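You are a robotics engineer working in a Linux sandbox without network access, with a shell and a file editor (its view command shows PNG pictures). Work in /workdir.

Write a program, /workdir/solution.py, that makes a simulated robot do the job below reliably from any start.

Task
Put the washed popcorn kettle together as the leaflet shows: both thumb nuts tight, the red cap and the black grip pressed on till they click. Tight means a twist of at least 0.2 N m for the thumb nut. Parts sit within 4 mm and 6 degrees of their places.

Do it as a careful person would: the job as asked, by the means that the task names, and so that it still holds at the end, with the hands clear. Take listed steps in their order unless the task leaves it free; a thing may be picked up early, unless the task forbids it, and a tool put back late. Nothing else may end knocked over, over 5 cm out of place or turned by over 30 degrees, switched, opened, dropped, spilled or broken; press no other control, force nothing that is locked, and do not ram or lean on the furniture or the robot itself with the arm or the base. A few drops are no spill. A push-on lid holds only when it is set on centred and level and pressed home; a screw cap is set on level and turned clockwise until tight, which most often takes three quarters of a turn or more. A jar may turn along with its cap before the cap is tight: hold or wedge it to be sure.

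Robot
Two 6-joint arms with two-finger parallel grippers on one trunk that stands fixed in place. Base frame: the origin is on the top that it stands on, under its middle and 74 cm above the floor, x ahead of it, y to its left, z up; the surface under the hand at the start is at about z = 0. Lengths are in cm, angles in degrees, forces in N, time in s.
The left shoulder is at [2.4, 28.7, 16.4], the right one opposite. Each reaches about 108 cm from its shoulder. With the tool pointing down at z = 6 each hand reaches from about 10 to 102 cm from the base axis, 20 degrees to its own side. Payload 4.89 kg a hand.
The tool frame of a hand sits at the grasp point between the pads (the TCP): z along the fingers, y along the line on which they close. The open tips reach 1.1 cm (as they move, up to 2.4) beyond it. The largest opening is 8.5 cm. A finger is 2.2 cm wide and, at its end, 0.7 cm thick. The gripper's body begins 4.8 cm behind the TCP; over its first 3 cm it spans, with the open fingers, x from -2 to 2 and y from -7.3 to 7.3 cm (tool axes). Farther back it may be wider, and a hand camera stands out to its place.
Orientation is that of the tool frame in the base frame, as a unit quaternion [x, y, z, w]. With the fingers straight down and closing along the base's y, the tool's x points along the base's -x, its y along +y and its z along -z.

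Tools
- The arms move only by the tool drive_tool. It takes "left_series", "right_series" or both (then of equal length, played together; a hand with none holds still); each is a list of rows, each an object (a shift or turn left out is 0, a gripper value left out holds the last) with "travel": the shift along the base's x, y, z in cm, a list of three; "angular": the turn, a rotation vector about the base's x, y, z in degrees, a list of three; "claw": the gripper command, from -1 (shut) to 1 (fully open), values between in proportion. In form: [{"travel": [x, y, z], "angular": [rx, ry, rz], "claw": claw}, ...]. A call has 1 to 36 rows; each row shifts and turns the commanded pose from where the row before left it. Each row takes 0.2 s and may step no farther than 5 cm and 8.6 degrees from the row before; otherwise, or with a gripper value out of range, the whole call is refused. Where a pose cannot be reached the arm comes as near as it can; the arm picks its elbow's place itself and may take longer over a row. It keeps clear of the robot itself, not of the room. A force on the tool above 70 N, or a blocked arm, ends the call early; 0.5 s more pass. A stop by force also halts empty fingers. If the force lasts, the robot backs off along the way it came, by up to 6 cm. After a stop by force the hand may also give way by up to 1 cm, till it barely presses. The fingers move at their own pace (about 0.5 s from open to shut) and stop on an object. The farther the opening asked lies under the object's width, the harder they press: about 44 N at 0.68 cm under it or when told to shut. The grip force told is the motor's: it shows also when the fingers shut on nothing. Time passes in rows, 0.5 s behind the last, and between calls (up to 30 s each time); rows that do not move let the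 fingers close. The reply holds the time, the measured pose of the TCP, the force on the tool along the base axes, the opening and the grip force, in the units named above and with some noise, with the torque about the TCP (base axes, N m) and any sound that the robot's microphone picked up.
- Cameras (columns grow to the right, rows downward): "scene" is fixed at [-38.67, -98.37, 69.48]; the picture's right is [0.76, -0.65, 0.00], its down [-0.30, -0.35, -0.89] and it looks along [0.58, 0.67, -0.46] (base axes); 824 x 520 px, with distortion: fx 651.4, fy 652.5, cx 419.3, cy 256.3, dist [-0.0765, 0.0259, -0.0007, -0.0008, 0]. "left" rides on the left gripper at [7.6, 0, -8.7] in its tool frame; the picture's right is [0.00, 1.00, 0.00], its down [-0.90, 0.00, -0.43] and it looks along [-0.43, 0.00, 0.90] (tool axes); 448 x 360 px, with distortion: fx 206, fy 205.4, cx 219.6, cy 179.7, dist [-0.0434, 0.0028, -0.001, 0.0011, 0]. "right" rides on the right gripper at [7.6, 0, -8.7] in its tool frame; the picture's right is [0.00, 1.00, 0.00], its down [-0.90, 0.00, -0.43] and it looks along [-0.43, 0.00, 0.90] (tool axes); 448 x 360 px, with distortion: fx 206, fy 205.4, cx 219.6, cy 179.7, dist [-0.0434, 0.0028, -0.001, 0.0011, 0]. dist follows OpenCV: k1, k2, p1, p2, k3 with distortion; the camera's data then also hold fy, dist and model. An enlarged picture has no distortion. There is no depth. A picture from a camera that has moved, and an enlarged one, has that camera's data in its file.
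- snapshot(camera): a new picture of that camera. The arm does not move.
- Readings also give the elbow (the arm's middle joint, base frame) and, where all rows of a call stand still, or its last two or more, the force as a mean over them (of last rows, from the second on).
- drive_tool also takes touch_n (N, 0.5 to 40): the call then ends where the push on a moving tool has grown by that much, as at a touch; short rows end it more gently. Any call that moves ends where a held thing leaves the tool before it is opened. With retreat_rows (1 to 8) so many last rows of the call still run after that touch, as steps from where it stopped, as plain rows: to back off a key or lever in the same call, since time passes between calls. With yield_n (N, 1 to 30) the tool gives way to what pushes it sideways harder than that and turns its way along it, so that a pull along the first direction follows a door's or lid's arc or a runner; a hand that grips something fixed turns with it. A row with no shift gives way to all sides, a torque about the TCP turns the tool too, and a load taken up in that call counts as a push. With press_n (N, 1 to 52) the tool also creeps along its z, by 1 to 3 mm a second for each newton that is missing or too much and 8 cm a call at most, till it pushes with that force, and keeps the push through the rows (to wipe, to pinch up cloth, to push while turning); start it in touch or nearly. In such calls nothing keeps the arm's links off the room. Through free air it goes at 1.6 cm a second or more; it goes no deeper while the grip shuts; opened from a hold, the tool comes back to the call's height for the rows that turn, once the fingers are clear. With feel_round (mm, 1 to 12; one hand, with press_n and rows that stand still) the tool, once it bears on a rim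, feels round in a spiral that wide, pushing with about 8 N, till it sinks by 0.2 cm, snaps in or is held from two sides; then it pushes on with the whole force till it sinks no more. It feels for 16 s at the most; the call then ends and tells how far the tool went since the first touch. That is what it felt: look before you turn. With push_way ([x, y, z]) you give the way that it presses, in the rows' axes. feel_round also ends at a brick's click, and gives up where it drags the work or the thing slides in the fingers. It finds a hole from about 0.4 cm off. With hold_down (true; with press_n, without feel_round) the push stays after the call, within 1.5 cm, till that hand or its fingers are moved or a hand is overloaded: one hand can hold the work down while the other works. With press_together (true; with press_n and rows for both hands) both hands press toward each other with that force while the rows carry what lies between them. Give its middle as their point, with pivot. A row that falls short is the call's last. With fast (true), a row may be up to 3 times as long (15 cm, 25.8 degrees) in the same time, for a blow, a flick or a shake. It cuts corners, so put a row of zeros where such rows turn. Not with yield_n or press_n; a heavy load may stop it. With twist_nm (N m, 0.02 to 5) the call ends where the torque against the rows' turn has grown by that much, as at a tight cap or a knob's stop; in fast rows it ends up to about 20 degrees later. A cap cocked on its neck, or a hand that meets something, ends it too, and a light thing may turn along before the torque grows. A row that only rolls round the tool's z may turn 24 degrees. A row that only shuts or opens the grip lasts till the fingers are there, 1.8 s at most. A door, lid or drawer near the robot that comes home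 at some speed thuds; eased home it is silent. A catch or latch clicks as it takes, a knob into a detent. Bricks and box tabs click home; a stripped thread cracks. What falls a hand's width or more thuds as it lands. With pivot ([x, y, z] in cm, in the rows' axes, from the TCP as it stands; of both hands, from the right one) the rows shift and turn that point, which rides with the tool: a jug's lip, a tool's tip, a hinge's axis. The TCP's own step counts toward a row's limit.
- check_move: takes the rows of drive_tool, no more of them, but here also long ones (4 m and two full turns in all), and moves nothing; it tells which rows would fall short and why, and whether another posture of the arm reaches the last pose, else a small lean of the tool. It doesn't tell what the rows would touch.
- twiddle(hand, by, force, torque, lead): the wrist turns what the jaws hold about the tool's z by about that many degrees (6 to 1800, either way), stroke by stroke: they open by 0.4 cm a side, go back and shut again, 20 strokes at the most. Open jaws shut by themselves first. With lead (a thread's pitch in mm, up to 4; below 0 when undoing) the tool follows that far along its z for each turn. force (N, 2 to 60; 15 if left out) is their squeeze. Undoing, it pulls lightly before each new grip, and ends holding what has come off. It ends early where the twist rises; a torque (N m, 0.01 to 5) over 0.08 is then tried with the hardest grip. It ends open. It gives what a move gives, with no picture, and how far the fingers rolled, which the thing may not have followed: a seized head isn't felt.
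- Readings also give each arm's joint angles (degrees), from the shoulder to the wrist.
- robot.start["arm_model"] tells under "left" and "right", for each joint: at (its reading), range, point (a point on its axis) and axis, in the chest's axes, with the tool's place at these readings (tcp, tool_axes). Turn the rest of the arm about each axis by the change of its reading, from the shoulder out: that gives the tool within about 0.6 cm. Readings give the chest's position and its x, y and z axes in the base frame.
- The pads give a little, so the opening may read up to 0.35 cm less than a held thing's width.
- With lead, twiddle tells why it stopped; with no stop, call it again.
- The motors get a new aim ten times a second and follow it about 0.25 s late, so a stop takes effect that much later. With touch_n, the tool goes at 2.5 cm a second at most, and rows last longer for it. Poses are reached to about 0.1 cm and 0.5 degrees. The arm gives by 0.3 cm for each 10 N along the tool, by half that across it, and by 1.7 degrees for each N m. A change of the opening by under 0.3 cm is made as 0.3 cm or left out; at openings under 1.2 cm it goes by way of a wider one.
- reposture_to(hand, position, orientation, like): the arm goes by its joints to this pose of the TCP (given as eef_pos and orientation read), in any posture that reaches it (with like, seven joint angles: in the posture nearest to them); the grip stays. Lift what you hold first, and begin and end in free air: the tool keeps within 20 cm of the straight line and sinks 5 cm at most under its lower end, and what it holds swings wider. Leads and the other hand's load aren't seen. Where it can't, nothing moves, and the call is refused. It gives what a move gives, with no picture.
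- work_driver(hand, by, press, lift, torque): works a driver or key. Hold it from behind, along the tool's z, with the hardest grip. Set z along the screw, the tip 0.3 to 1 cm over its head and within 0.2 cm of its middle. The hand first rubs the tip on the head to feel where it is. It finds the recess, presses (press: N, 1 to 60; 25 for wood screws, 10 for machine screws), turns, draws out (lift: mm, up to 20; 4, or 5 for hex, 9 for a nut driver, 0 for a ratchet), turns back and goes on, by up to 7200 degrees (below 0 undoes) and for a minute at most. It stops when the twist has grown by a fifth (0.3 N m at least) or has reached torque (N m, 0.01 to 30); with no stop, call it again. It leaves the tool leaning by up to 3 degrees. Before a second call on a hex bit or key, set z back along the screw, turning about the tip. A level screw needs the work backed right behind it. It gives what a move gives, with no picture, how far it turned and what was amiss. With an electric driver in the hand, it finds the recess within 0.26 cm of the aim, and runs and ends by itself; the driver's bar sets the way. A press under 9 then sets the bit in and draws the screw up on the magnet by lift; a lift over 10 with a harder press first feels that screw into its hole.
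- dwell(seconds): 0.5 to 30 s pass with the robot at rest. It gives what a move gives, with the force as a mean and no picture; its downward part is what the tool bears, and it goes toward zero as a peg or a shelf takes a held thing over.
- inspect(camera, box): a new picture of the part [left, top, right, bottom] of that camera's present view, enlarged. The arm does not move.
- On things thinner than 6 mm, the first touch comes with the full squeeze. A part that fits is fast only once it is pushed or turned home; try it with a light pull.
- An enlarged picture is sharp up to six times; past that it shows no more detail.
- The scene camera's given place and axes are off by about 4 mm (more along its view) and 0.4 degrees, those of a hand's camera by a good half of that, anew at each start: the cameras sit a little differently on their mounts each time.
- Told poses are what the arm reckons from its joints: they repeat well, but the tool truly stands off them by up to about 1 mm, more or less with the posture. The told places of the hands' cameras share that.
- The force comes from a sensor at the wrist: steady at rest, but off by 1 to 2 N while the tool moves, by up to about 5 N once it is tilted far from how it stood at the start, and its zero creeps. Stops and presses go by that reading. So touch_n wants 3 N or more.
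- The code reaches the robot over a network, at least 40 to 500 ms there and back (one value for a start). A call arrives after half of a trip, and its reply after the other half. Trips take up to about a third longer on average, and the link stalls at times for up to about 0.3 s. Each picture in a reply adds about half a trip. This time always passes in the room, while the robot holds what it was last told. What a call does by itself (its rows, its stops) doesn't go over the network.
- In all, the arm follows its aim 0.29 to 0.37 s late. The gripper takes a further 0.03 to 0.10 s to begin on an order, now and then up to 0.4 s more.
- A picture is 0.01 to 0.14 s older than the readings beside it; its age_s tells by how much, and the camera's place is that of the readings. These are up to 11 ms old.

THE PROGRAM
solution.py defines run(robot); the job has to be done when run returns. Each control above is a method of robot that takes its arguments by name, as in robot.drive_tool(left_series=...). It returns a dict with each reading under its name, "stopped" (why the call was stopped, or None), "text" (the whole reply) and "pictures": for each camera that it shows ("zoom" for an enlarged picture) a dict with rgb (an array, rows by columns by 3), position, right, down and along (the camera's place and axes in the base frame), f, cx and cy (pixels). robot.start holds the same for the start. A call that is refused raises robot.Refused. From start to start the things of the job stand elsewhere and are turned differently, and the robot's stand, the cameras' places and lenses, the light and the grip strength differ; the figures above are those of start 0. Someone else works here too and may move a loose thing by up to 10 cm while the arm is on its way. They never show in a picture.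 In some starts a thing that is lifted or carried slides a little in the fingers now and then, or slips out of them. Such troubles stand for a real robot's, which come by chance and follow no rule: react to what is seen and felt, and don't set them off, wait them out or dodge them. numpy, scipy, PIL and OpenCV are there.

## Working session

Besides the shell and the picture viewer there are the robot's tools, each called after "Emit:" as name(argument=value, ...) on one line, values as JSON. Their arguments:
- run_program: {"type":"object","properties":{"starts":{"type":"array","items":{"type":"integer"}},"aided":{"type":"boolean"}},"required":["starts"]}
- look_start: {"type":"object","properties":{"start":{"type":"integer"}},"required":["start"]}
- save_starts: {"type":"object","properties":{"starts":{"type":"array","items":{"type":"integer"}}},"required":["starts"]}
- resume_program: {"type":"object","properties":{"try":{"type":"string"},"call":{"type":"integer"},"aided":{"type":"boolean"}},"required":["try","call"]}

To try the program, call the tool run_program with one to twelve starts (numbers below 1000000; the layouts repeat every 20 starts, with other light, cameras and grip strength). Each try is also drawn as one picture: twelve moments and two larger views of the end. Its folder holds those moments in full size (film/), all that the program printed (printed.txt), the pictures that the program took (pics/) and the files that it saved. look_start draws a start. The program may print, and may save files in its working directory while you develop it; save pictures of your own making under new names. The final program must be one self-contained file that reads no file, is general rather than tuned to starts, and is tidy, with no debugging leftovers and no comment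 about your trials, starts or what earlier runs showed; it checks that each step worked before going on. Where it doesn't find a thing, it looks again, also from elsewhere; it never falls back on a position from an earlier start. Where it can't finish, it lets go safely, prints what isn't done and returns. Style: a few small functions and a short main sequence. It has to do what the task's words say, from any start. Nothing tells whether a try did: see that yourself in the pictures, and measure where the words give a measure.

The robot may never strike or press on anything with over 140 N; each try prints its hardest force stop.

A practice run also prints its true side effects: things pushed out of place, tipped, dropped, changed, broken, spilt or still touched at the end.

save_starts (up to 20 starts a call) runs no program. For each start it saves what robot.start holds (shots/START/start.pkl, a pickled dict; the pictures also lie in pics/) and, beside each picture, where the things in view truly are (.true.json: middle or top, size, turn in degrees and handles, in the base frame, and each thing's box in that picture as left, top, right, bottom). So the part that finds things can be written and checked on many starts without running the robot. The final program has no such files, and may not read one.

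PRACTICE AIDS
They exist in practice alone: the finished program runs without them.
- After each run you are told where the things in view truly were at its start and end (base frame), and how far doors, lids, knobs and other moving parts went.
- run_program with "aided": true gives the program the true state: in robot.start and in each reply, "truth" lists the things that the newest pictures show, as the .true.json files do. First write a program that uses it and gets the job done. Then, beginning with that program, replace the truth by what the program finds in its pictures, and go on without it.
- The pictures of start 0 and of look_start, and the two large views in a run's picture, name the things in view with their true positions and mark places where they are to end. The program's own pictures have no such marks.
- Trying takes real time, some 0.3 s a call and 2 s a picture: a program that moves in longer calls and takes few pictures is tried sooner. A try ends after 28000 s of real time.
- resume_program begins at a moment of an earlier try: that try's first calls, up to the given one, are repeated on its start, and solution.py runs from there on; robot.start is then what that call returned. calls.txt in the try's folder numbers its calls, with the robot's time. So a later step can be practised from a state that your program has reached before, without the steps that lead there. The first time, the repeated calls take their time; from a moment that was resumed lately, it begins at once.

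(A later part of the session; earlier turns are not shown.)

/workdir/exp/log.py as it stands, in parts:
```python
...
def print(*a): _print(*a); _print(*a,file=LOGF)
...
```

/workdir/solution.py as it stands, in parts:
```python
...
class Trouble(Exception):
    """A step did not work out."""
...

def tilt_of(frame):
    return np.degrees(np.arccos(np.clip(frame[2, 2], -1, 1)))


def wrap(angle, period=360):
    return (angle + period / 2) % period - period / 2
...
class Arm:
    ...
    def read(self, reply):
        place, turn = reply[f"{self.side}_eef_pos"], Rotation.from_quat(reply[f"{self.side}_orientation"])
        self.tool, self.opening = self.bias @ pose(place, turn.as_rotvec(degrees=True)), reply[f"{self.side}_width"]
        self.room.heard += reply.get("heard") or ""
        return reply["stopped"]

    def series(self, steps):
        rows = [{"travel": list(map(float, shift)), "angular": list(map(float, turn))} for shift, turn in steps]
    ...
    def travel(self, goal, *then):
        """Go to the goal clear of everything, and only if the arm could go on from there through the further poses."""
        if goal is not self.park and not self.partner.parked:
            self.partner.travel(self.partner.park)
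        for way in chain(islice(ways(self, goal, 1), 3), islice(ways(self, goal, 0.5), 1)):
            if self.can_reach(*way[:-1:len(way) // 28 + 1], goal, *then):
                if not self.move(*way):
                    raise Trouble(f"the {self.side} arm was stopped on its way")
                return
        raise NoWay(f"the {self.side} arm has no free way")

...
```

```bash
cd /workdir && sed -n 1000,1470p solution.py
```

```text
    raise Trouble("not found: " + ", ".join(thing.kind.name for thing in things if thing.pose is None))


def calibrate(arm, shell):
    """Correct a hand's camera from views all round the empty shell; gives the shell's pose as this arm has it."""
    spots = [drum(6.6, 2, 2)] + [block((-1.5,) * 3, (1.5,) * 3, 9) + at for at in ((*STUDS[0], 11.5), (*STUDS[1], 11.5), (*PEG, 8))]
    pictures = []
    for yaw in (0, 90, -90, 180):
        with suppress(NoWay):
            arm.travel(pointing((*shell.pose[:2, 3], 17), yaw))
            pictures += [arm.picture(apply(shell.pose, points)) for points in spots]
    if len(pictures) < 3 * len(spots):
        raise Trouble(f"the {arm.side} arm can't go round the shell")
    before = pictures[0].pose
    frame, found = fit(shell_marks, pictures, shell.pose, (0.5, 0.5, 0.05, 0, 0, 1), (0.25, 0.12, 0.06, 0.03, 0.015),
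                       camera_play=(0.3, 0.3, 0.3, 0.4, 0.4, 0.4, 0.5))
    if found < 0.83:
        raise Trouble("the shell is not where it was seen")
    arm.mount = arm.mount @ inv(before) @ pictures[0].pose
    return frame


def agree_on(room, shell):
    """Find the shell anew from straight above, and bring both hands' cameras to agree on it."""
    right, left = room.arms
    for yaw in (0, 60, -60):
        overhead, shell.pose = ("right", pointing((*shell.pose[:2, 3], 36), yaw, 25)), None
        find(room, [shell], [overhead, *OVERVIEWS])
        with suppress(Trouble):
            by_left = calibrate(left, shell)
            shell.pose = calibrate(right, shell)
            left.bias = shell.pose @ inv(by_left)
            left.tool, left.aim = left.bias @ left.tool, left.bias @ left.aim
            return
    raise Trouble("the hands' cameras do not agree on the shell")


def survey(room, shell, leaflet, bar):
    """Find the wall, the shell, and then all other things."""
    for arm in room.arms:
        arm.move(raised(arm.aim, max(42 - arm.aim[2, 3], 0)))
    for arm in room.arms:
        arm.travel(arm.park)
    room.wall = table_edge(room.arms[1].picture()) + 3.5
    find(room, [shell, leaflet])
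    agree_on(room, shell)
    find(room, room.things)
    room.things.append(Thing(REST, flat(*bar.pose[:2, 3], 0, yaw_of(bar.pose))))


# ---------------------------------------------------------------- taking, carrying and setting down

HOPS = sorted((np.array([0.12 * (i + j / 2), 0.104 * j, 0]) for i in range(-2, 3) for j in range(-2, 3)), key=norm)[:19]


@dataclass
class Seat:
    """Where a thing is to rest, with the heights above that at which it meets something that it must slip over or into."""
    place: np.ndarray
    entries: tuple = ()
    guide: np.ndarray = None        # the pose of what it meets first, if that may stand off the place

    @property
    def rise(self):
        return max(self.entries, default=1) + 4

    def places(self, kind):
        return np.array([self.place @ flat(yaw=yaw) for yaw in range(0, 360, kind.period or 15)])


def holds(arm, kind):
    return max(kind.width - 0.5, kind.width / 2) < arm.opening < kind.width + 0.35


def open_for(kind):
    return kind.width + 1.6


def tip_height(kind, tools):
    """How low the fingertips come at each tool pose, open or shut on a thing of this kind."""
    corners = np.vstack([oblong(1.1, opening / 2 + 0.7, fingertip(opening)) for opening in (kind.width, open_for(kind))])
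    return (tools[:, 2, :3] @ corners.T).min(1) + tools[:, 2, 3]


def placings(arm, thing, hold, seat):
    """The poses at its seat that an arm, so holding a thing, is free to give it; best first."""
    places = seat.places(thing.kind)
    places = places[tip_height(thing.kind, places @ inv(hold)) > -0.2]
    tools = places @ inv(hold)
    cost = strain(arm, [tools, raised(tools, seat.rise), backed(tools, HOVER)], thing.kind.width + 1, [thing])
    return places[np.argsort(cost)[:np.isfinite(cost).sum()]]


def grasp_options(room, thing, frame, seat):
    """Arms and tool poses that take a thing lying at this pose and can bring it to the seat."""
    kind, tools = thing.kind, frame @ thing.kind.grasps
    at_seat = np.min([np.where(tip_height(kind, there) > 0.05, lean(there), np.inf)
                      for there in seat.places(kind)[:, None] @ kind.grasps], 0)
    fine = (tip_height(kind, tools) > 0.05) & (at_seat < 1.5) & (lean(tools) < 0.6)
    return list(islice(choices(room, tools[fine], open_for(kind), [thing], (at_seat + 0.2 * tip_height(kind, tools))[fine],
                               lambda arm, tool: len(placings(arm, thing, inv(tool) @ frame, seat))), 5))


def distance_to_others(room, thing, points):
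    """How far each point is, seen from above, from the nearest thing other than this one."""
    others = np.vstack([apply(other.pose, other.kind.cloud) for other in room.things if other is not thing and other.pose is not None])
    return cKDTree(others[:, :2]).query(points[:, :2])[0]


def open_spots(room, thing):
    """A few other spots on the table that have room for a thing; best if far from all other things and near to this one."""
    spots = grid(((26, -50), (53, 33)), 2).reshape(-1, 3)
    way, free = norm(spots - thing.pose[:3, 3], axis=1), distance_to_others(room, thing, spots)
    merit = np.where((way > 4) & (free > thing.kind.size / 2 + 1.5), np.minimum(free, 14) - 0.05 * way, 0)
    for _ in range(4):
        best = merit.argmax()
        if merit[best] > 0:
            yield spots[best]
        merit[norm(spots - spots[best], axis=1) < 10] = 0


def moves(room, thing, seat):
    """Options for taking a thing, each with where it is to go.

    First comes its seat, then a way of lying on the open table from which it can go to its seat, then any other.
    """
    kind, yaws, second_best = thing.kind, RANDOM.permutation(range(0, 360, 45)), []
    stagings = [flat(*spot, yaw) @ centred(kind, rest) for rest in kind.rests if lowest(kind, rest) < 1
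                for spot in open_spots(room, thing) for yaw in ([0] if turns_freely(kind, rest) else yaws)]
    for goal in [seat, *map(Seat, stagings)]:
        options = [(*option, goal) for option in grasp_options(room, thing, thing.pose, goal)]
        if options and (goal is seat or grasp_options(room, thing, goal.place, seat)):
            yield from options
        else:
            second_best += options
    yield from second_best


def passing_over(options, count):
    """The same options, with the first so many put last."""
    first = list(islice(options, count))
    yield from options
    yield from first


def close_on(arm, thing, tool):
    """Go in, shut the fingers on a thing and see how it lies in them; gives the picture of that.

    If a small thing is hidden from the camera there, its width alone tells that they have it.
    """
    kind = thing.kind
    if arm.move(tool, touch_n=8):
        arm.settle(tool)
        arm.jaws(0)
        picture = arm.picture(widened(thing.pose, kind.cloud, 0.4))
        frame = fit(kind.outline, [picture], thing.pose, LEVEL)[0]
        seen, found = fit(kind.outline, [picture], frame, FREE)
        if holds(arm, kind) and (found > 0.5 or kind.size < 3):
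            arm.part, arm.hold, arm.seen = thing, inv(arm.tool) @ frame, inv(arm.tool) @ (seen if found > 0.5 else frame)
            return picture
    arm.jaws(open_for(kind))
    arm.back_off()
    raise Trouble("the fingers did not get it")


def take(thing, options):
    """Pick a thing up by the first of these options that there is a way to; gives the arm and where it is to go."""
    kind, before = thing.kind, thing.pose
    arm, planned, goal = approach(options, open_for(kind))
    if not look_closely(arm, thing):
        thing.pose = None
        raise Trouble("it is not where it was seen")
    if on_table(thing):
        thing.home = thing.pose
    if norm((thing.pose - before)[:3, 2]) + abs((thing.pose - before)[2, 3]) > 0.35:
        raise Trouble("it lies otherwise than it seemed")
    alike = kind.grasps[np.isclose(kind.grasps[:, 2], (inv(before) @ planned)[2]).all(1)]
    tool = min(thing.pose @ alike, key=lambda other: norm(step_between(planned, other)))
    arm.move(backed(tool, HOVER))
    picture = close_on(arm, thing, tool)
    lifted = raised(arm.aim, 3 if on_table(thing) else 17 - thing.pose[2, 3])
    if not arm.move(lifted if arm.can_reach(lifted) else backed(arm.aim, HOVER), pace=1.5):
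        raise Trouble("it could not be lifted")
    if distance_to_others(arm.room, thing, apply(thing.pose, kind.cloud)).min() < 1.5 and is_aslant(kind, picture, thing.pose):
        raise Trouble("it was leaning on something")
    return arm, goal


def has_slid(arm):
    """Look whether the held thing has moved in the fingers, and if so note how it lies in them now."""
    kind, before = arm.part.kind, arm.tool @ arm.seen
    picture = arm.picture(widened(before, kind.cloud, 0.4))
    now, found = fit(kind.outline, [picture], before, FREE)
    if found < 0.6:
        picture = arm.picture(widened(before, kind.cloud, 3))
        starts = [arm.tool @ pose((0, 0, 1.5), (0, angle, 0)) @ flat(z=-1.5) @ arm.seen for angle in range(-20, 21, 4)]
        slid = slide(kind.outline, picture, starts, 3, 0.12, arm.tool[:3, ::2].T)
        fits = [fit(kind.outline, [picture], start, FREE) for start in (before, slid)]
        now, found = fits[int(fits[1][1] > fits[0][1] + 0.1)]
    if found < 0.6 or not holds(arm, kind):
        raise Trouble("it has slid too far in the fingers")
    moved = norm(picture.project(apply(now, kind.cloud)) - picture.project(apply(before, kind.cloud)), axis=1)
    if np.median(moved) < 0.06 * picture.pixels_per_cm(middle_of(kind, now)):
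        return False
    arm.hold, arm.seen = inv(arm.tool) @ now @ inv(arm.seen) @ arm.hold, inv(arm.tool) @ now
    return True


def sink(arm, height):
    """Go straight down to a height, pushing lightly for as long as that helps; tells how far above it the tool stays."""
    for touch in (4, 6, 6, 6, 6):
        before = arm.tool[2, 3]
        if arm.move(raised(arm.aim, height - arm.aim[2, 3]), pace=0.25, touch_n=touch) or before - arm.tool[2, 3] < 0.03:
            break
    return arm.tool[2, 3] - height


def thread(arm, tool, entry, hops):
    """Get past an entry above this tool pose, hopping sideways where it is held up; gives the hop that did it."""
    held_up = not arm.move(raised(tool, entry + 0.5), touch_n=5)
    for hop in hops:
        if not holds(arm, arm.part.kind):
            break
        if held_up:
            arm.move(raised(arm.aim, 0.7))
        arm.settle(raised(shifted(tool, hop), arm.aim[2, 3] - tool[2, 3]))
        held_up = sink(arm, tool[2, 3] + max(entry - 0.7, 0.25)) > 0.12
        if not held_up:
            return hop
    return None


def lower(arm, place, seat, hops=()):
    """Lower the held thing onto the table, or through its entries till it bears on its seat; tells whether it got there."""
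    tool = place @ inv(arm.hold)
    if not seat.entries:
        arm.move(raised(tool, 0.1), pace=0.25, touch_n=5)
        return True
    aside = np.zeros(3) if seat.guide is None else (seat.guide - place)[:3, 3] * (1, 1, 0)
    for entry in seat.entries:
        hop = thread(arm, shifted(tool, aside), entry, hops)
        if hop is None:
            return False
        tool, aside = shifted(tool, hop), np.zeros(3)
    return 0.2 < sink(arm, tool[2, 3] - 0.6) < 1.6 and holds(arm, arm.part.kind)


def release(arm, place):
    thing, arm.part = arm.part, None
    thing.pose = place
    if on_table(thing):
        thing.home = place
    arm.jaws(thing.kind.width + 1)
    arm.back_off()


def hover(arm, seat):
    """Bring the held thing over its seat; gives the pose that it is to have there."""
    for place in placings(arm, arm.part, arm.hold, seat)[:4]:
        with suppress(NoWay):
            arm.travel(raised(place, seat.rise) @ inv(arm.hold), place @ inv(arm.hold))
            return place
    raise Trouble("there is no way to its seat")


def line_up(arm, seat):
    """Hover over the seat, and again whenever the thing is then seen to lie otherwise in the fingers."""
    for _ in range(5):
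        place = hover(arm, seat)
        if not has_slid(arm):
            return place
    raise Trouble("it keeps sliding in the fingers")


def set_down(arm, seat):
    """Put the held thing on its seat, feeling ever wider for it, and let go; if it slips out on the last bit, it may be there too."""
    for count in (1, 7, 19):
        place, level = line_up(arm, seat), arm.aim[2, 3]
        if lower(arm, place, seat, HOPS[:count]) or not holds(arm, arm.part.kind):
            return release(arm, seat.place)
        arm.move(raised(arm.aim, level - arm.aim[2, 3]), pace=1.5)
    raise Trouble("it does not go onto its seat")


def put_back(arm):
    """Set what a hand still holds down on a free spot.

    Failing that it is set straight down; then, or if it has dropped out, it counts as lost near the hand.
    """
    thing, height = arm.part, lowest(arm.part.kind, arm.part.home)
    lying_so = raised(centred(thing.kind, thing.home), -height if height > 1 else 0)
    spots = [shifted(lying_so, spot) for spot in open_spots(arm.room, thing)]
    for leeway, home in product((0, 1, 3), [*spots, thing.home]):
        with suppress(Trouble):
            if holds(arm, thing.kind):
                place = raised(hover(arm, Seat(raised(home, leeway))), -leeway)
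                lower(arm, place, Seat(place))
                return release(arm, home)
    if holds(arm, thing.kind):
        arm.move(raised(arm.aim, -lowest(thing.kind, arm.tool @ arm.hold)), pace=0.5, touch_n=5)
        release(arm, arm.tool @ arm.hold)
    arm.part, thing.pose, thing.home = None, None, arm.tool


def pinch_up(room, thing):
    """Pinch a thing from above by feel, however it lies or leans, and lift it."""
    kind, middle = thing.kind, middle_of(thing.kind, thing.pose)
    tools = np.vstack([grasps(kind.width, max(middle[2] - below, 0.1), (-15, 0, 15), at=middle[:2]) for below in (0.4, 0)])
    widths = np.ptp(tools[:, :3, 1] @ apply(thing.pose, kind.cloud).T, axis=1)
    tools = thing.pose @ kind.grasps if kind.size > 10 else tools[np.abs(widths - kind.width) < 0.45]
    arm, tool = approach(choices(room, tools, open_for(kind), [thing], 0.2 * tip_height(kind, tools)), open_for(kind))
    if not arm.move(tool, touch_n=5):
        arm.move(backed(arm.aim, 0.2))
    arm.jaws(0)
    arm.part, arm.hold = thing, inv(arm.tool) @ thing.pose
    if not holds(arm, kind):
        arm.jaws(open_for(kind))
    arm.back_off()


# ---------------------------------------------------------------- the steps

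def mark_on(room, thing, kind=None, at=(0, 0)):
    """The pose on the table's level of a thing, or of a feature of it, from a close look."""
    mark = Thing(kind or thing.kind, thing.pose @ flat(*at))
    if not sight(room, mark):
        if on_table(mark):
            thing.pose = None
        raise Trouble(f"the {mark.kind.name} is not to be seen")
    return flat(*mark.pose[:2, 3], 0, yaw_of(mark.pose))


def between(left, right):
    """The level pose midway between two marks, with its y toward the first."""
    across = left[:2, 3] - right[:2, 3]
    return flat(*(left + right)[:2, 3] / 2, 0, np.degrees(np.arctan2(-across[0], across[1])))


def confirm(room, thing):
    """See that a thing sits where it was set."""
    place, picture = thing.pose, sight(room, thing)
    if not picture:
        thing.pose = None
        raise Trouble("it is not on its seat")
    twisted = thing.kind.period > 90 and abs(yaw_of(inv(place) @ thing.pose)) > 4
    if twisted or apart(thing.pose, place) > 0.35 or is_aslant(thing.kind, picture, thing.pose):
        raise Trouble("it sits askew")


def recover(room):
    """Empty the hands, and find again what is lost, looking first where it was last."""
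    for arm in room.arms:
        if arm.part:
            put_back(arm)
    for thing in room.things:
        if thing.pose is None:
            find(room, [thing], sorted(OVERVIEWS[:6], key=lambda view: apart(view[1], thing.home)) + OVERVIEWS[6:])


def fit_on(room, thing, find_seat):
    """Bring a thing to its seat; try again after a trouble, in another way after two, and from a free spot after three."""
    room.heard, troubles = "", 0
    for _ in range(14):
        try:
            seat = find_seat() if on_table(thing) else Seat(thing.home)
            set_down(*take(thing, passing_over(moves(room, thing, seat), troubles // 2)))
            if not on_table(thing):
                return confirm(room, thing)
            troubles = 0
        except Trouble as trouble:
            print(f"{thing.kind.name}: {trouble}")
            troubles += 1
            recover(room)
        if troubles % 4 == 3 and on_table(thing):
            with suppress(Trouble):
                pinch_up(room, thing)
            recover(room)
    raise Trouble(f"the {thing.kind.name} could not be fitted")


def screw_down(room, nut):
    """Turn a nut that sits on its stud's thread till the twist has risen; tells whether it is down and tight."""
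    tools = nut.pose @ grasps(NUT.width, 0.4, tilts=(0,))
    arm, tool = approach(choices(room, tools, open_for(NUT), [nut]), open_for(NUT))
    stop = ""
    if arm.move(tool, touch_n=8):
        arm.settle(tool)
        for _ in range(5):
            reply = room.robot.twiddle(hand=arm.side, by=1800, force=15, torque=0.3, lead=10 * PITCH)
            nut.pose = raised(nut.pose, max(-PITCH * reply["fingers rolled"] / 360, NUT_HOME - nut.pose[2, 3]))
            stop = arm.read(reply) or ""
            if stop:
                break
    arm.jaws(open_for(NUT))
    arm.back_off()
    return "torque asked for" in stop and nut.pose[2, 3] < NUT_HOME + 0.25


def press_home(room, thing):
    """Press on a thing's top with shut fingertips, harder and harder; tells whether it has clicked."""
    top = apply(thing.pose, thing.kind.cloud)[:, 2].max() + fingertip(0)
    tools = np.array([pointing((*thing.pose[:2, 3], top), yaw) for yaw in range(0, 360, 30)])
    arm, tool = approach(choices(room, tools, 0, [thing]), 0)
    arm.settle(raised(tool, 1.5))
    if sink(arm, top - 1) > 0.2:
        for force in range(16, 53, 4):
            if "snap" not in room.heard:
                arm.drive([STILL] * 8, press_n=force)
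    arm.back_off(pace=0.7)
    return "snap" in room.heard


def fasten(room, thing, action):
    if not any(action(room, thing) for _ in range(3)):
        raise Trouble(f"the {thing.kind.name} could not be fastened")


def steps_for(room):
    """The things that the survey must know, and the leaflet's steps: each a part, how to find its seat, and how to fasten it."""
    shell, leaflet, pot, bar, *lids, stirrer, grip, gear = room.expect(SHELL, LEAFLET, POT, BAR, LID, LID, STIRRER, GRIP, GEAR)
    nuts, (cap, bush), spacers = room.expect(NUT, NUT), room.expect(CAP, BUSH), room.expect(SPACER, SPACER)

    def stud(at):
        return mark_on(room, shell, STUD, at)

    def shaft():
        return mark_on(room, stirrer, SHAFT)

    def lid_seat(yaw):
        return Seat(between(*[mark_on(room, nut) for nut in nuts]) @ flat(z=9.7, yaw=yaw), (0.9,))

    return (shell, leaflet, bar), [
        (pot, lambda: Seat(raised(mark_on(room, shell), 2.2), (6.8, 4.8)), None),
        (stirrer, lambda: Seat(raised(mark_on(room, pot), 2.5), (7.9, 2.3)), None),
        *[(spacer, lambda at=at: Seat(raised(stud(at), 9.0), (3.3,)), None) for spacer, at in zip(spacers, STUDS)],
        (bar, lambda: Seat(raised(between(*map(stud, STUDS)), 10.6), (4.5, 1.72), guide=shaft()), None),
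        *[(nut, lambda at=at: Seat(raised(stud(at), NUT_HOME + 0.58), (0.64,)), screw_down) for nut, at in zip(nuts, STUDS)],
        *[(lid, lambda yaw=yaw: lid_seat(yaw), None) for lid, yaw in zip(lids, (0, 180))],
        (bush, lambda: Seat(raised(shaft(), 11.1), (4.0,)), None),
        (gear, lambda: Seat(raised(shaft(), 12.5), (2.6,)), None),
        (grip, lambda: Seat(raised(mark_on(room, shell, HANDLE_PEG, PEG), 6.9), (2.13,)), press_home),
        (cap, lambda: Seat(raised(shaft(), 14.25), (0.85,)), press_home)]


def stand_clear(room):
    """Set down what is still held, and take both hands away."""
    for arm in sorted(room.arms, key=lambda arm: arm.parked):
        with suppress(Trouble, room.robot.Refused):
            if arm.part:
                put_back(arm)
            arm.travel(arm.park)


def run(robot):
    room = Room(robot)
    landmarks, steps = steps_for(room)
    try:
        survey(room, *landmarks)
        while steps:
            thing, find_seat, action = steps[0]
            fit_on(room, thing, find_seat)
            if action:
                fasten(room, thing, action)
            steps.pop(0)
        print("The kettle is put together.")
    except (Trouble, robot.Refused) as trouble:
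        print(f"Stopped: {trouble}. Not done: {', '.join(step[0].kind.name for step in steps)}.")
    stand_clear(room)
```

View /workdir/runs/041_start165/film.png

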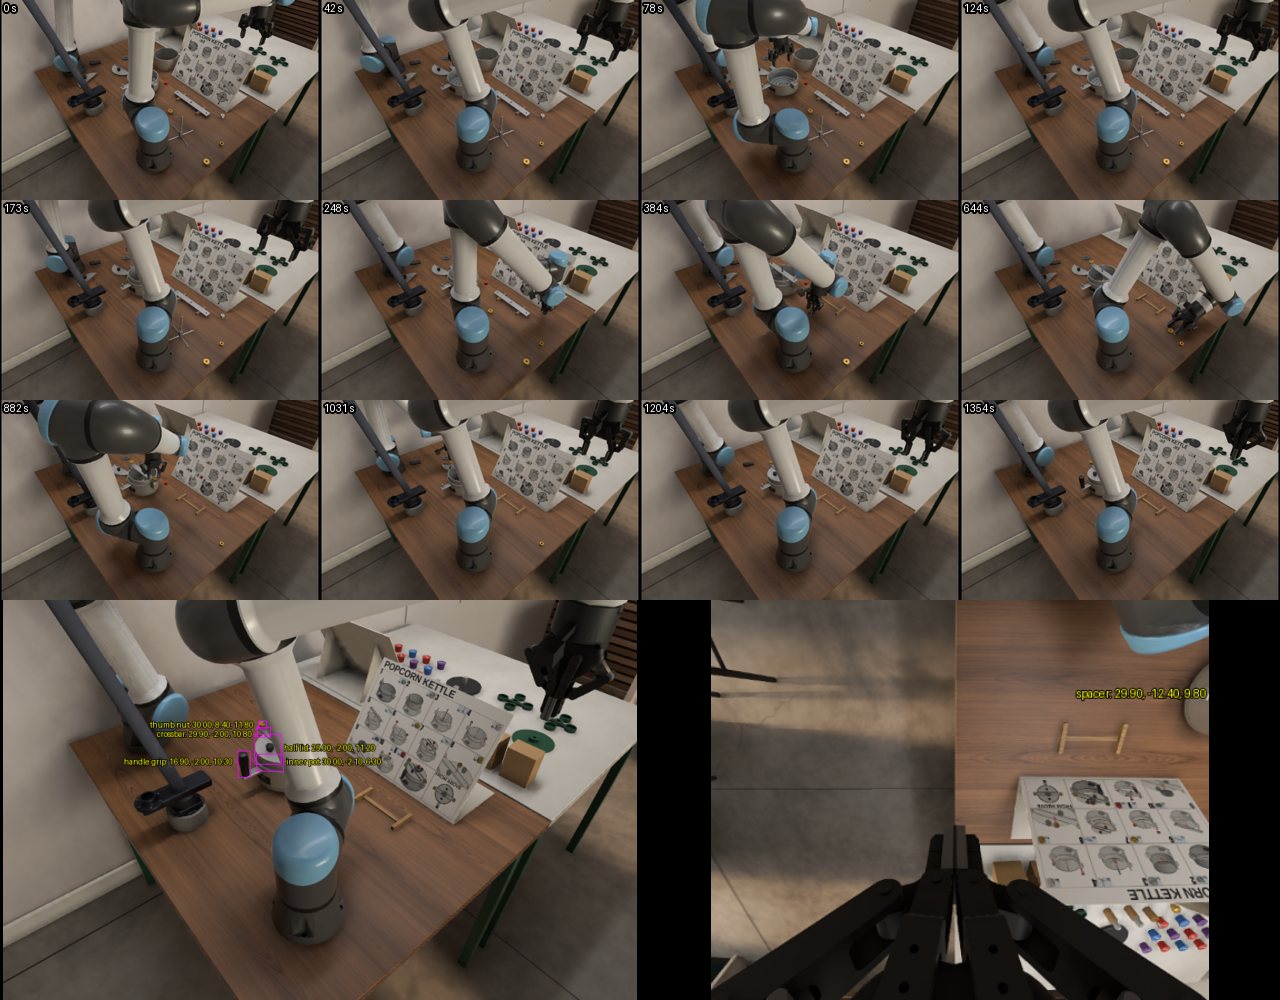

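```bash
cd /workdir && cat build.py; head -c 1500 runs/041_start165/calls.txt; echo; wc -l runs/041_start165/calls.txt; grep -n -i "stop\|left the\|thud" runs/041_start165/calls.txt | cut -c1-250 | head -60; for d in runs/041_*; do echo "== $d"; cat $d/printed.txt; done
```

```text
"""build.py [extra.py ...]: src/*.py (+ dev files) -> solution.py"""
import glob,sys
txt=''.join(open(f).read() for f in sorted(glob.glob('/workdir/src/*.py'))+sys.argv[1:])
open('/workdir/solution.py','w').write(txt); compile(txt,'solution.py','exec')
1 1.1 s drive_tool
2 2.5 s drive_tool
3 2.9 s check_move
4 6.4 s drive_tool
5 6.8 s check_move
6 9.9 s drive_tool
7 10.1 s snapshot
8 11.2 s drive_tool
9 11.4 s check_move
10 15.8 s drive_tool
11 15.9 s snapshot
12 16.4 s inspect
13 17.0 s inspect
14 18.9 s drive_tool
15 19.2 s check_move
16 23.4 s drive_tool
17 23.5 s snapshot
18 23.9 s inspect
19 24.7 s check_move
20 31.5 s drive_tool
21 31.8 s check_move
22 36.7 s drive_tool
23 36.9 s inspect
24 37.1 s inspect
25 37.4 s inspect
26 37.6 s inspect
27 38.0 s check_move
28 41.2 s drive_tool
29 41.4 s inspect
30 41.7 s inspect
31 42.0 s inspect
32 42.2 s inspect
33 42.6 s check_move
34 48.0 s drive_tool
35 48.1 s inspect
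36 48.4 s inspect
37 48.7 s inspect
38 49.0 s inspect
39 49.4 s check_move
40 52.5 s drive_tool
41 52.7 s inspect
42 52.9 s inspect
43 53.1 s inspect
44 53.4 s inspect
45 54.1 s check_move
46 58.9 s drive_tool
47 59.2 s check_move
48 66.6 s drive_tool
49 66.7 s inspect
50 67.0 s inspect
51 67.3 s inspect
52 67.6 s inspect
53 68.0 s check_move
54 71.1 s drive_tool
55 71.3 s inspect
56 71.6 s inspect
57 71.8 s inspect
58 72.1 s inspect
59 72.5 s check_move
60 78.2 s drive_tool
61 78.3 s inspect
62 78.5 s inspect
63 78.8 s inspect
64 79.1 s inspect
65 79.5 s check_move
66 87.2 s drive_tool
67 87.4 s inspect
68 87.7 s inspect
69 87.9 s inspect
70 88.2 s inspect
71 89.7 s drive_tool
72 90.0 s check_move
73 98.0 s drive_tool
74 99.0 s drive_tool
75 99.1 s snapshot
76 99.5 s inspect
77 100.3 s inspect
78 101.1 s inspe
721 runs/041_start165/calls.txt
== runs/041_start155
The kettle is put together.
== runs/041_start156
The kettle is put together.
== runs/041_start157
The kettle is put together.
== runs/041_start158
thumb nut: the fingers did not get it
thumb nut: it is not where it was seen
black grip: it sits askew
The kettle is put together.
== runs/041_start159
The kettle is put together.
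== runs/041_start160
thumb nut: the fingers did not get it
thumb nut: it is not where it was seen
The kettle is put together.
== runs/041_start161
thumb nut: the fingers did not get it
thumb nut: it is not where it was seen
The kettle is put together.
== runs/041_start162
spacer: the fingers did not get it
spacer: it is not where it was seen
The kettle is put together.
== runs/041_start163
The kettle is put together.
== runs/041_start164
The kettle is put together.
== runs/041_start165
thumb nut: the right arm was stopped on its way
thumb nut: there is no way to its seat
half lid: the left arm was stopped on its way
black grip: there is no way to its seat
The kettle is put together.
== runs/041_start166
thumb nut: the fingers did not get it
thumb nut: it is not where it was seen
The kettle is put together.
```

```bash
cd /workdir && md5sum solution.py && grep -n snapshot runs/041_start165/calls.txt; ls runs/041_start165/pics | grep png | tr '\n' ' '; echo; cat mont.py
```

```text
030a8948e2775f9d81dad1590ab4eb3a  solution.py
7:7 10.1 s snapshot
11:11 15.9 s snapshot
17:17 23.5 s snapshot
75:75 99.1 s snapshot
93:93 112.8 s snapshot
105:105 128.3 s snapshot
338:338 617.4 s snapshot
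342:342 621.7 s snapshot
491:491 1005.7 s snapshot
495:495 1010.5 s snapshot
000_left.png 000_right.png 000_scene.png 008_left.png 013_right.png 014_zoom.png 015_zoom.png 020_right.png 021_zoom.png 028_zoom.png 029_zoom.png 030_zoom.png 031_zoom.png 034_zoom.png 035_zoom.png 036_zoom.png 038_zoom.png 042_zoom.png 043_zoom.png 044_zoom.png 045_zoom.png 048_zoom.png 049_zoom.png 050_zoom.png 052_zoom.png 059_zoom.png 060_zoom.png 061_zoom.png 062_zoom.png 065_zoom.png 066_zoom.png 067_zoom.png 069_zoom.png 073_zoom.png 074_zoom.png 075_zoom.png 076_zoom.png 080_zoom.png 081_zoom.png 082_zoom.png 083_zoom.png 089_right.png 090_zoom.png 091_zoom.png 092_zoom.png 093_zoom.png 094_zoom.png 095_zoom.png 096_zoom.png 098_zoom.png 099_zoom.png 100_zoom.png 101_zoom.png 102_zoom.png 103_zoom.png 104_zoom.png 109_right.png 110_zoom.png 111_zoom.png 112_zoom.png 113_zoom.png 114_zoom.png 116_zoom.png 123_left.png 124_zoom.png 125_zoom.png 130_zoom.png 135_zoom.png 142_zoom.png 147_zoom.png 150_zoom.png 165_zoom.png 166_zoom.png 173_zoom.png 182_zoom.png 187_zoom.png 204_zoom.png 205_zoom.png 210_zoom.png 218_zoom.png 224_zoom.png 234_zoom.png 239_zoom.png 243_zoom.png 252_zoom.png 257_zoom.png 266_zoom.png 270_zoom.png 273_zoom.png 274_zoom.png 279_zoom.png 284_zoom.png 291_zoom.png 294_zoom.png 310_zoom.png 314_zoom.png 318_zoom.png 327_zoom.png 332_zoom.png 343_zoom.png 363_zoom.png 367_zoom.png 372_zoom.png 381_right.png 385_right.png 386_zoom.png 390_zoom.png 394_zoom.png 401_zoom.png 412_zoom.png 416_zoom.png 425_zoom.png 430_zoom.png 437_zoom.png 441_zoom.png 450_zoom.png 455_zoom.png 458_zoom.png 469_zoom.png 486_zoom.png 489_zoom.png 496_zoom.png 502_zoom.png 508_zoom.png 519_zoom.png 520_zoom.png 521_zoom.png 526_zoom.png 534_zoom.png 542_left.png 546_left.png 547_zoom.png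 551_zoom.png 554_zoom.png 558_zoom.png 565_zoom.png 570_zoom.png 573_zoom.png 584_zoom.png 585_zoom.png 589_zoom.png 595_zoom.png 603_zoom.png 609_zoom.png 620_zoom.png 621_zoom.png 627_zoom.png 635_zoom.png 641_zoom.png 650_zoom.png 653_zoom.png 657_zoom.png 665_zoom.png 680_zoom.png 688_zoom.png 696_zoom.png 701_zoom.png 712_zoom.png 723_zoom.png 738_zoom.png 742_zoom.png 748_zoom.png 753_zoom.png 764_zoom.png 
import sys,cv2,numpy as np
def mont(files,out,cols=2,scale=1.0,gain=1.0):
    ims=[cv2.imread(f) if isinstance(f,str) else f for f in files]
    h=max(i.shape[0] for i in ims);w=max(i.shape[1] for i in ims)
    rows=(len(ims)+cols-1)//cols
    M=np.zeros((rows*h,cols*w,3),np.uint8)
    for k,i in enumerate(ims):
        i=np.clip(i*gain,0,255).astype(np.uint8)
        if isinstance(files[k],str): cv2.putText(i,files[k].split('/')[-1][:-4],(3,12),0,0.4,(0,255,255),1)
        M[k//cols*h:k//cols*h+i.shape[0],k%cols*w:k%cols*w+i.shape[1]]=i
    if scale!=1: M=cv2.resize(M,None,fx=scale,fy=scale,interpolation=cv2.INTER_AREA if scale<1 else cv2.INTER_CUBIC)
    cv2.imwrite(out,M)
if __name__=='__main__':
    mont(sys.argv[5:],sys.argv[1],int(sys.argv[2]),float(sys.argv[3]),float(sys.argv[4]))
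```

```bash
cd /workdir && P=runs/041_start165/pics && python3 mont.py /tmp/m165.png 4 0.8 1.2 $P/363_zoom.png $P/367_zoom.png $P/372_zoom.png $P/381_right.png $P/385_right.png $P/386_zoom.png $P/390_zoom.png $P/394_zoom.png $P/401_zoom.png $P/412_zoom.png $P/416_zoom.png $P/425_zoom.png $P/526_zoom.png $P/534_zoom.png $P/546_left.png $P/547_zoom.png; sed -n 325,345p runs/041_start165/calls.txt; sed -n 480,497p runs/041_start165/calls.txt
```

```text
325 599.3 s inspect
326 601.0 s drive_tool
327 604.6 s drive_tool
328 605.7 s drive_tool
329 606.9 s drive_tool
330 607.0 s inspect
331 607.3 s check_move
332 608.5 s drive_tool
333 609.0 s check_move
334 611.7 s drive_tool
335 613.1 s drive_tool
336 613.4 s check_move
337 617.1 s drive_tool
338 617.4 s snapshot
339 618.4 s drive_tool
340 618.8 s check_move
341 621.5 s drive_tool
342 621.7 s snapshot
343 622.0 s inspect
344 623.8 s drive_tool
345 624.1 s check_move
480 991.8 s drive_tool
481 992.9 s drive_tool
482 994.1 s drive_tool
483 994.2 s inspect
484 994.5 s check_move
485 995.7 s drive_tool
486 997.2 s check_move
487 999.7 s drive_tool
488 1001.3 s drive_tool
489 1001.6 s check_move
490 1005.3 s drive_tool
491 1005.7 s snapshot
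492 1007.0 s drive_tool
493 1007.3 s check_move
494 1010.3 s drive_tool
495 1010.5 s snapshot
496 1011.0 s inspect
497 1012.4 s drive_tool
```

View /tmp/m165.png

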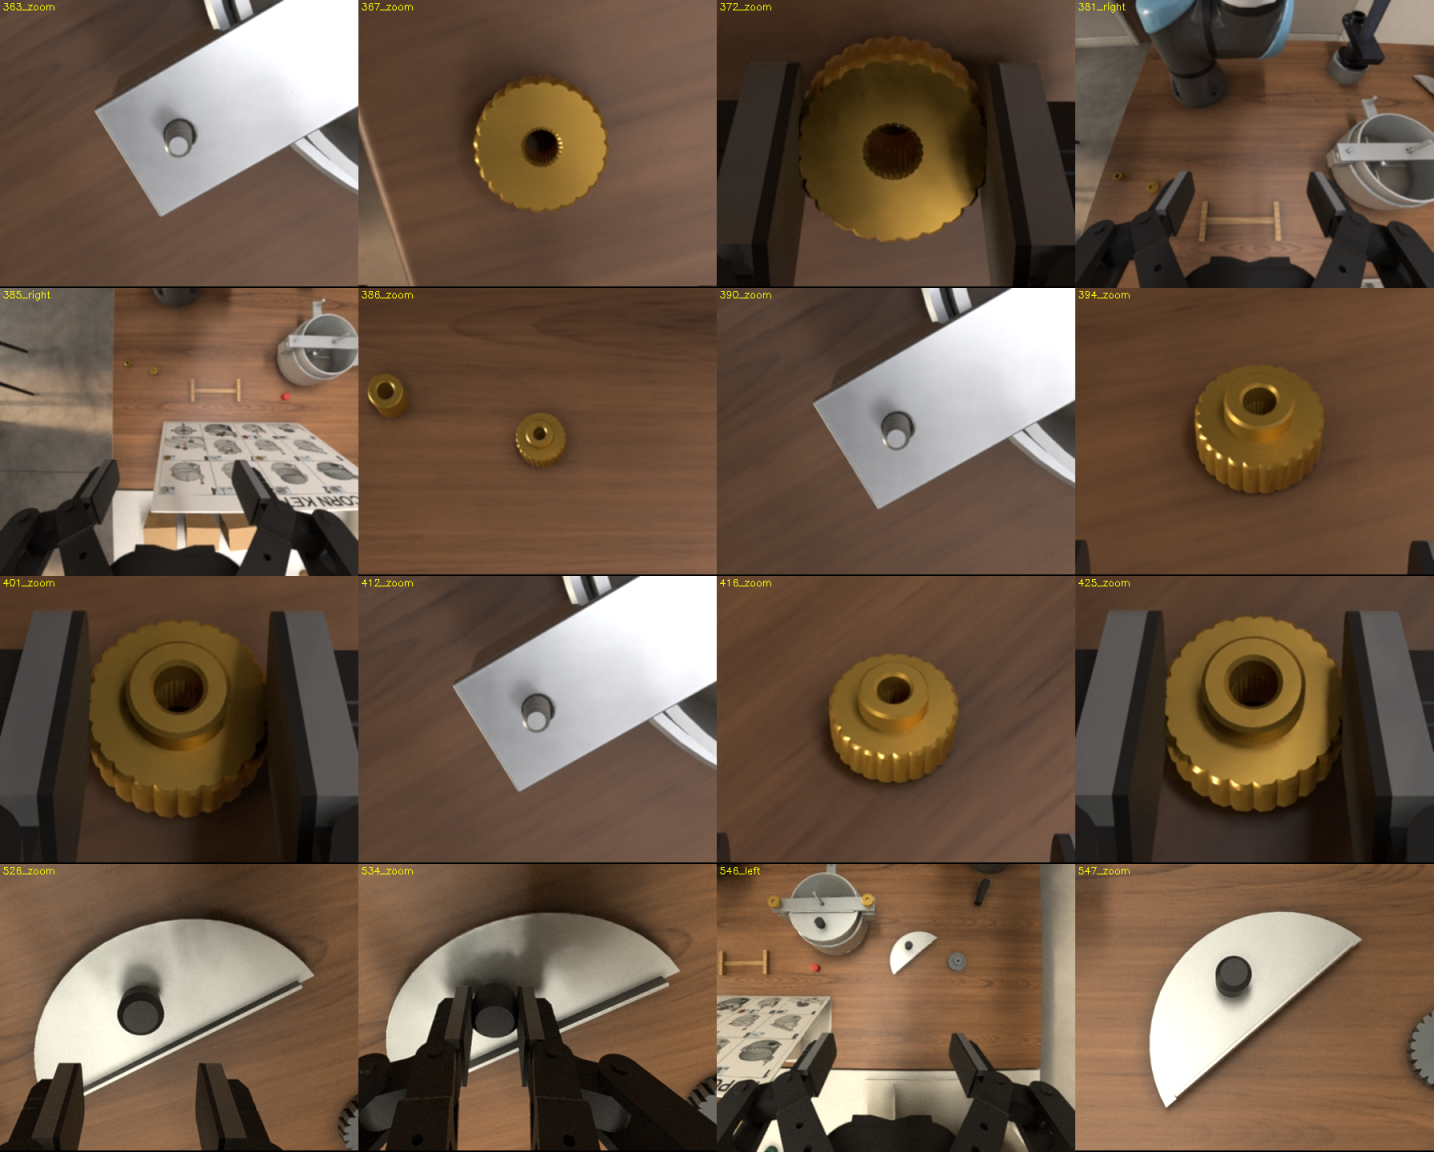

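```bash
cd /workdir && python3 - <<'E'
import glob,re
def rep(old,new):
    hits=[f for f in glob.glob('src/*.py') if old in open(f).read()]
    assert len(hits)==1,(old,hits)
    t=open(hits[0]).read(); assert t.count(old)==1
    open(hits[0],'w').write(t.replace(old,new))
rep('''def tilt_of(frame):
    return np.degrees(np.arccos(np.clip(frame[2, 2], -1, 1)))


''','')
rep('''        self.room.heard += reply.get("heard") or ""
        return reply["stopped"]
''','''        self.room.heard += reply.get("heard") or ""
        self.stopped = reply["stopped"]
        return self.stopped
''')
rep('''raise Trouble(f"the {self.side} arm was stopped on its way")''','''raise Trouble(f"the {self.side} arm did not get there: {self.stopped or 'it fell short'}")''')
E
python3 build.py && python3 - <<'E'
import ast,re,collections
t=open('/workdir/solution.py').read(); tree=ast.parse(t)
names=set()
for n in ast.walk(tree):
    if isinstance(n,(ast.FunctionDef,ast.ClassDef)): names.add(n.name)
    if isinstance(n,ast.Name) and isinstance(n.ctx,ast.Store): names.add(n.id)
    if isinstance(n,ast.alias): names.add(n.asname or n.name)
c=collections.Counter(re.findall(r'\w+',t))
print('used once:',[n for n in names if c[n]<2])
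print(re.findall(r'\bopen\(|pickle|truth|imwrite|np\.load',t))
E
diff runs/041_start165/solution.py solution.py; md5sum solution.py; rm -rf /tmp/src_042; cp -r src /tmp/src_042; ls runs | sed 's/.*start//' | sort -n | uniq | tail -5
```

```text
used once: ['run', 'WOOD', '__post_init__']
[]
70,73d69
< def tilt_of(frame):
<     return np.degrees(np.arccos(np.clip(frame[2, 2], -1, 1)))
< 
< 
797c793,794
<         return reply["stopped"]
---
>         self.stopped = reply["stopped"]
>         return self.stopped
845c842
<                     raise Trouble(f"the {self.side} arm was stopped on its way")
---
>                     raise Trouble(f"the {self.side} arm did not get there: {self.stopped or 'it fell short'}")
caa64cbf9d4141c0697d46e479ee5c65  solution.py
162
163
164
165
166
```

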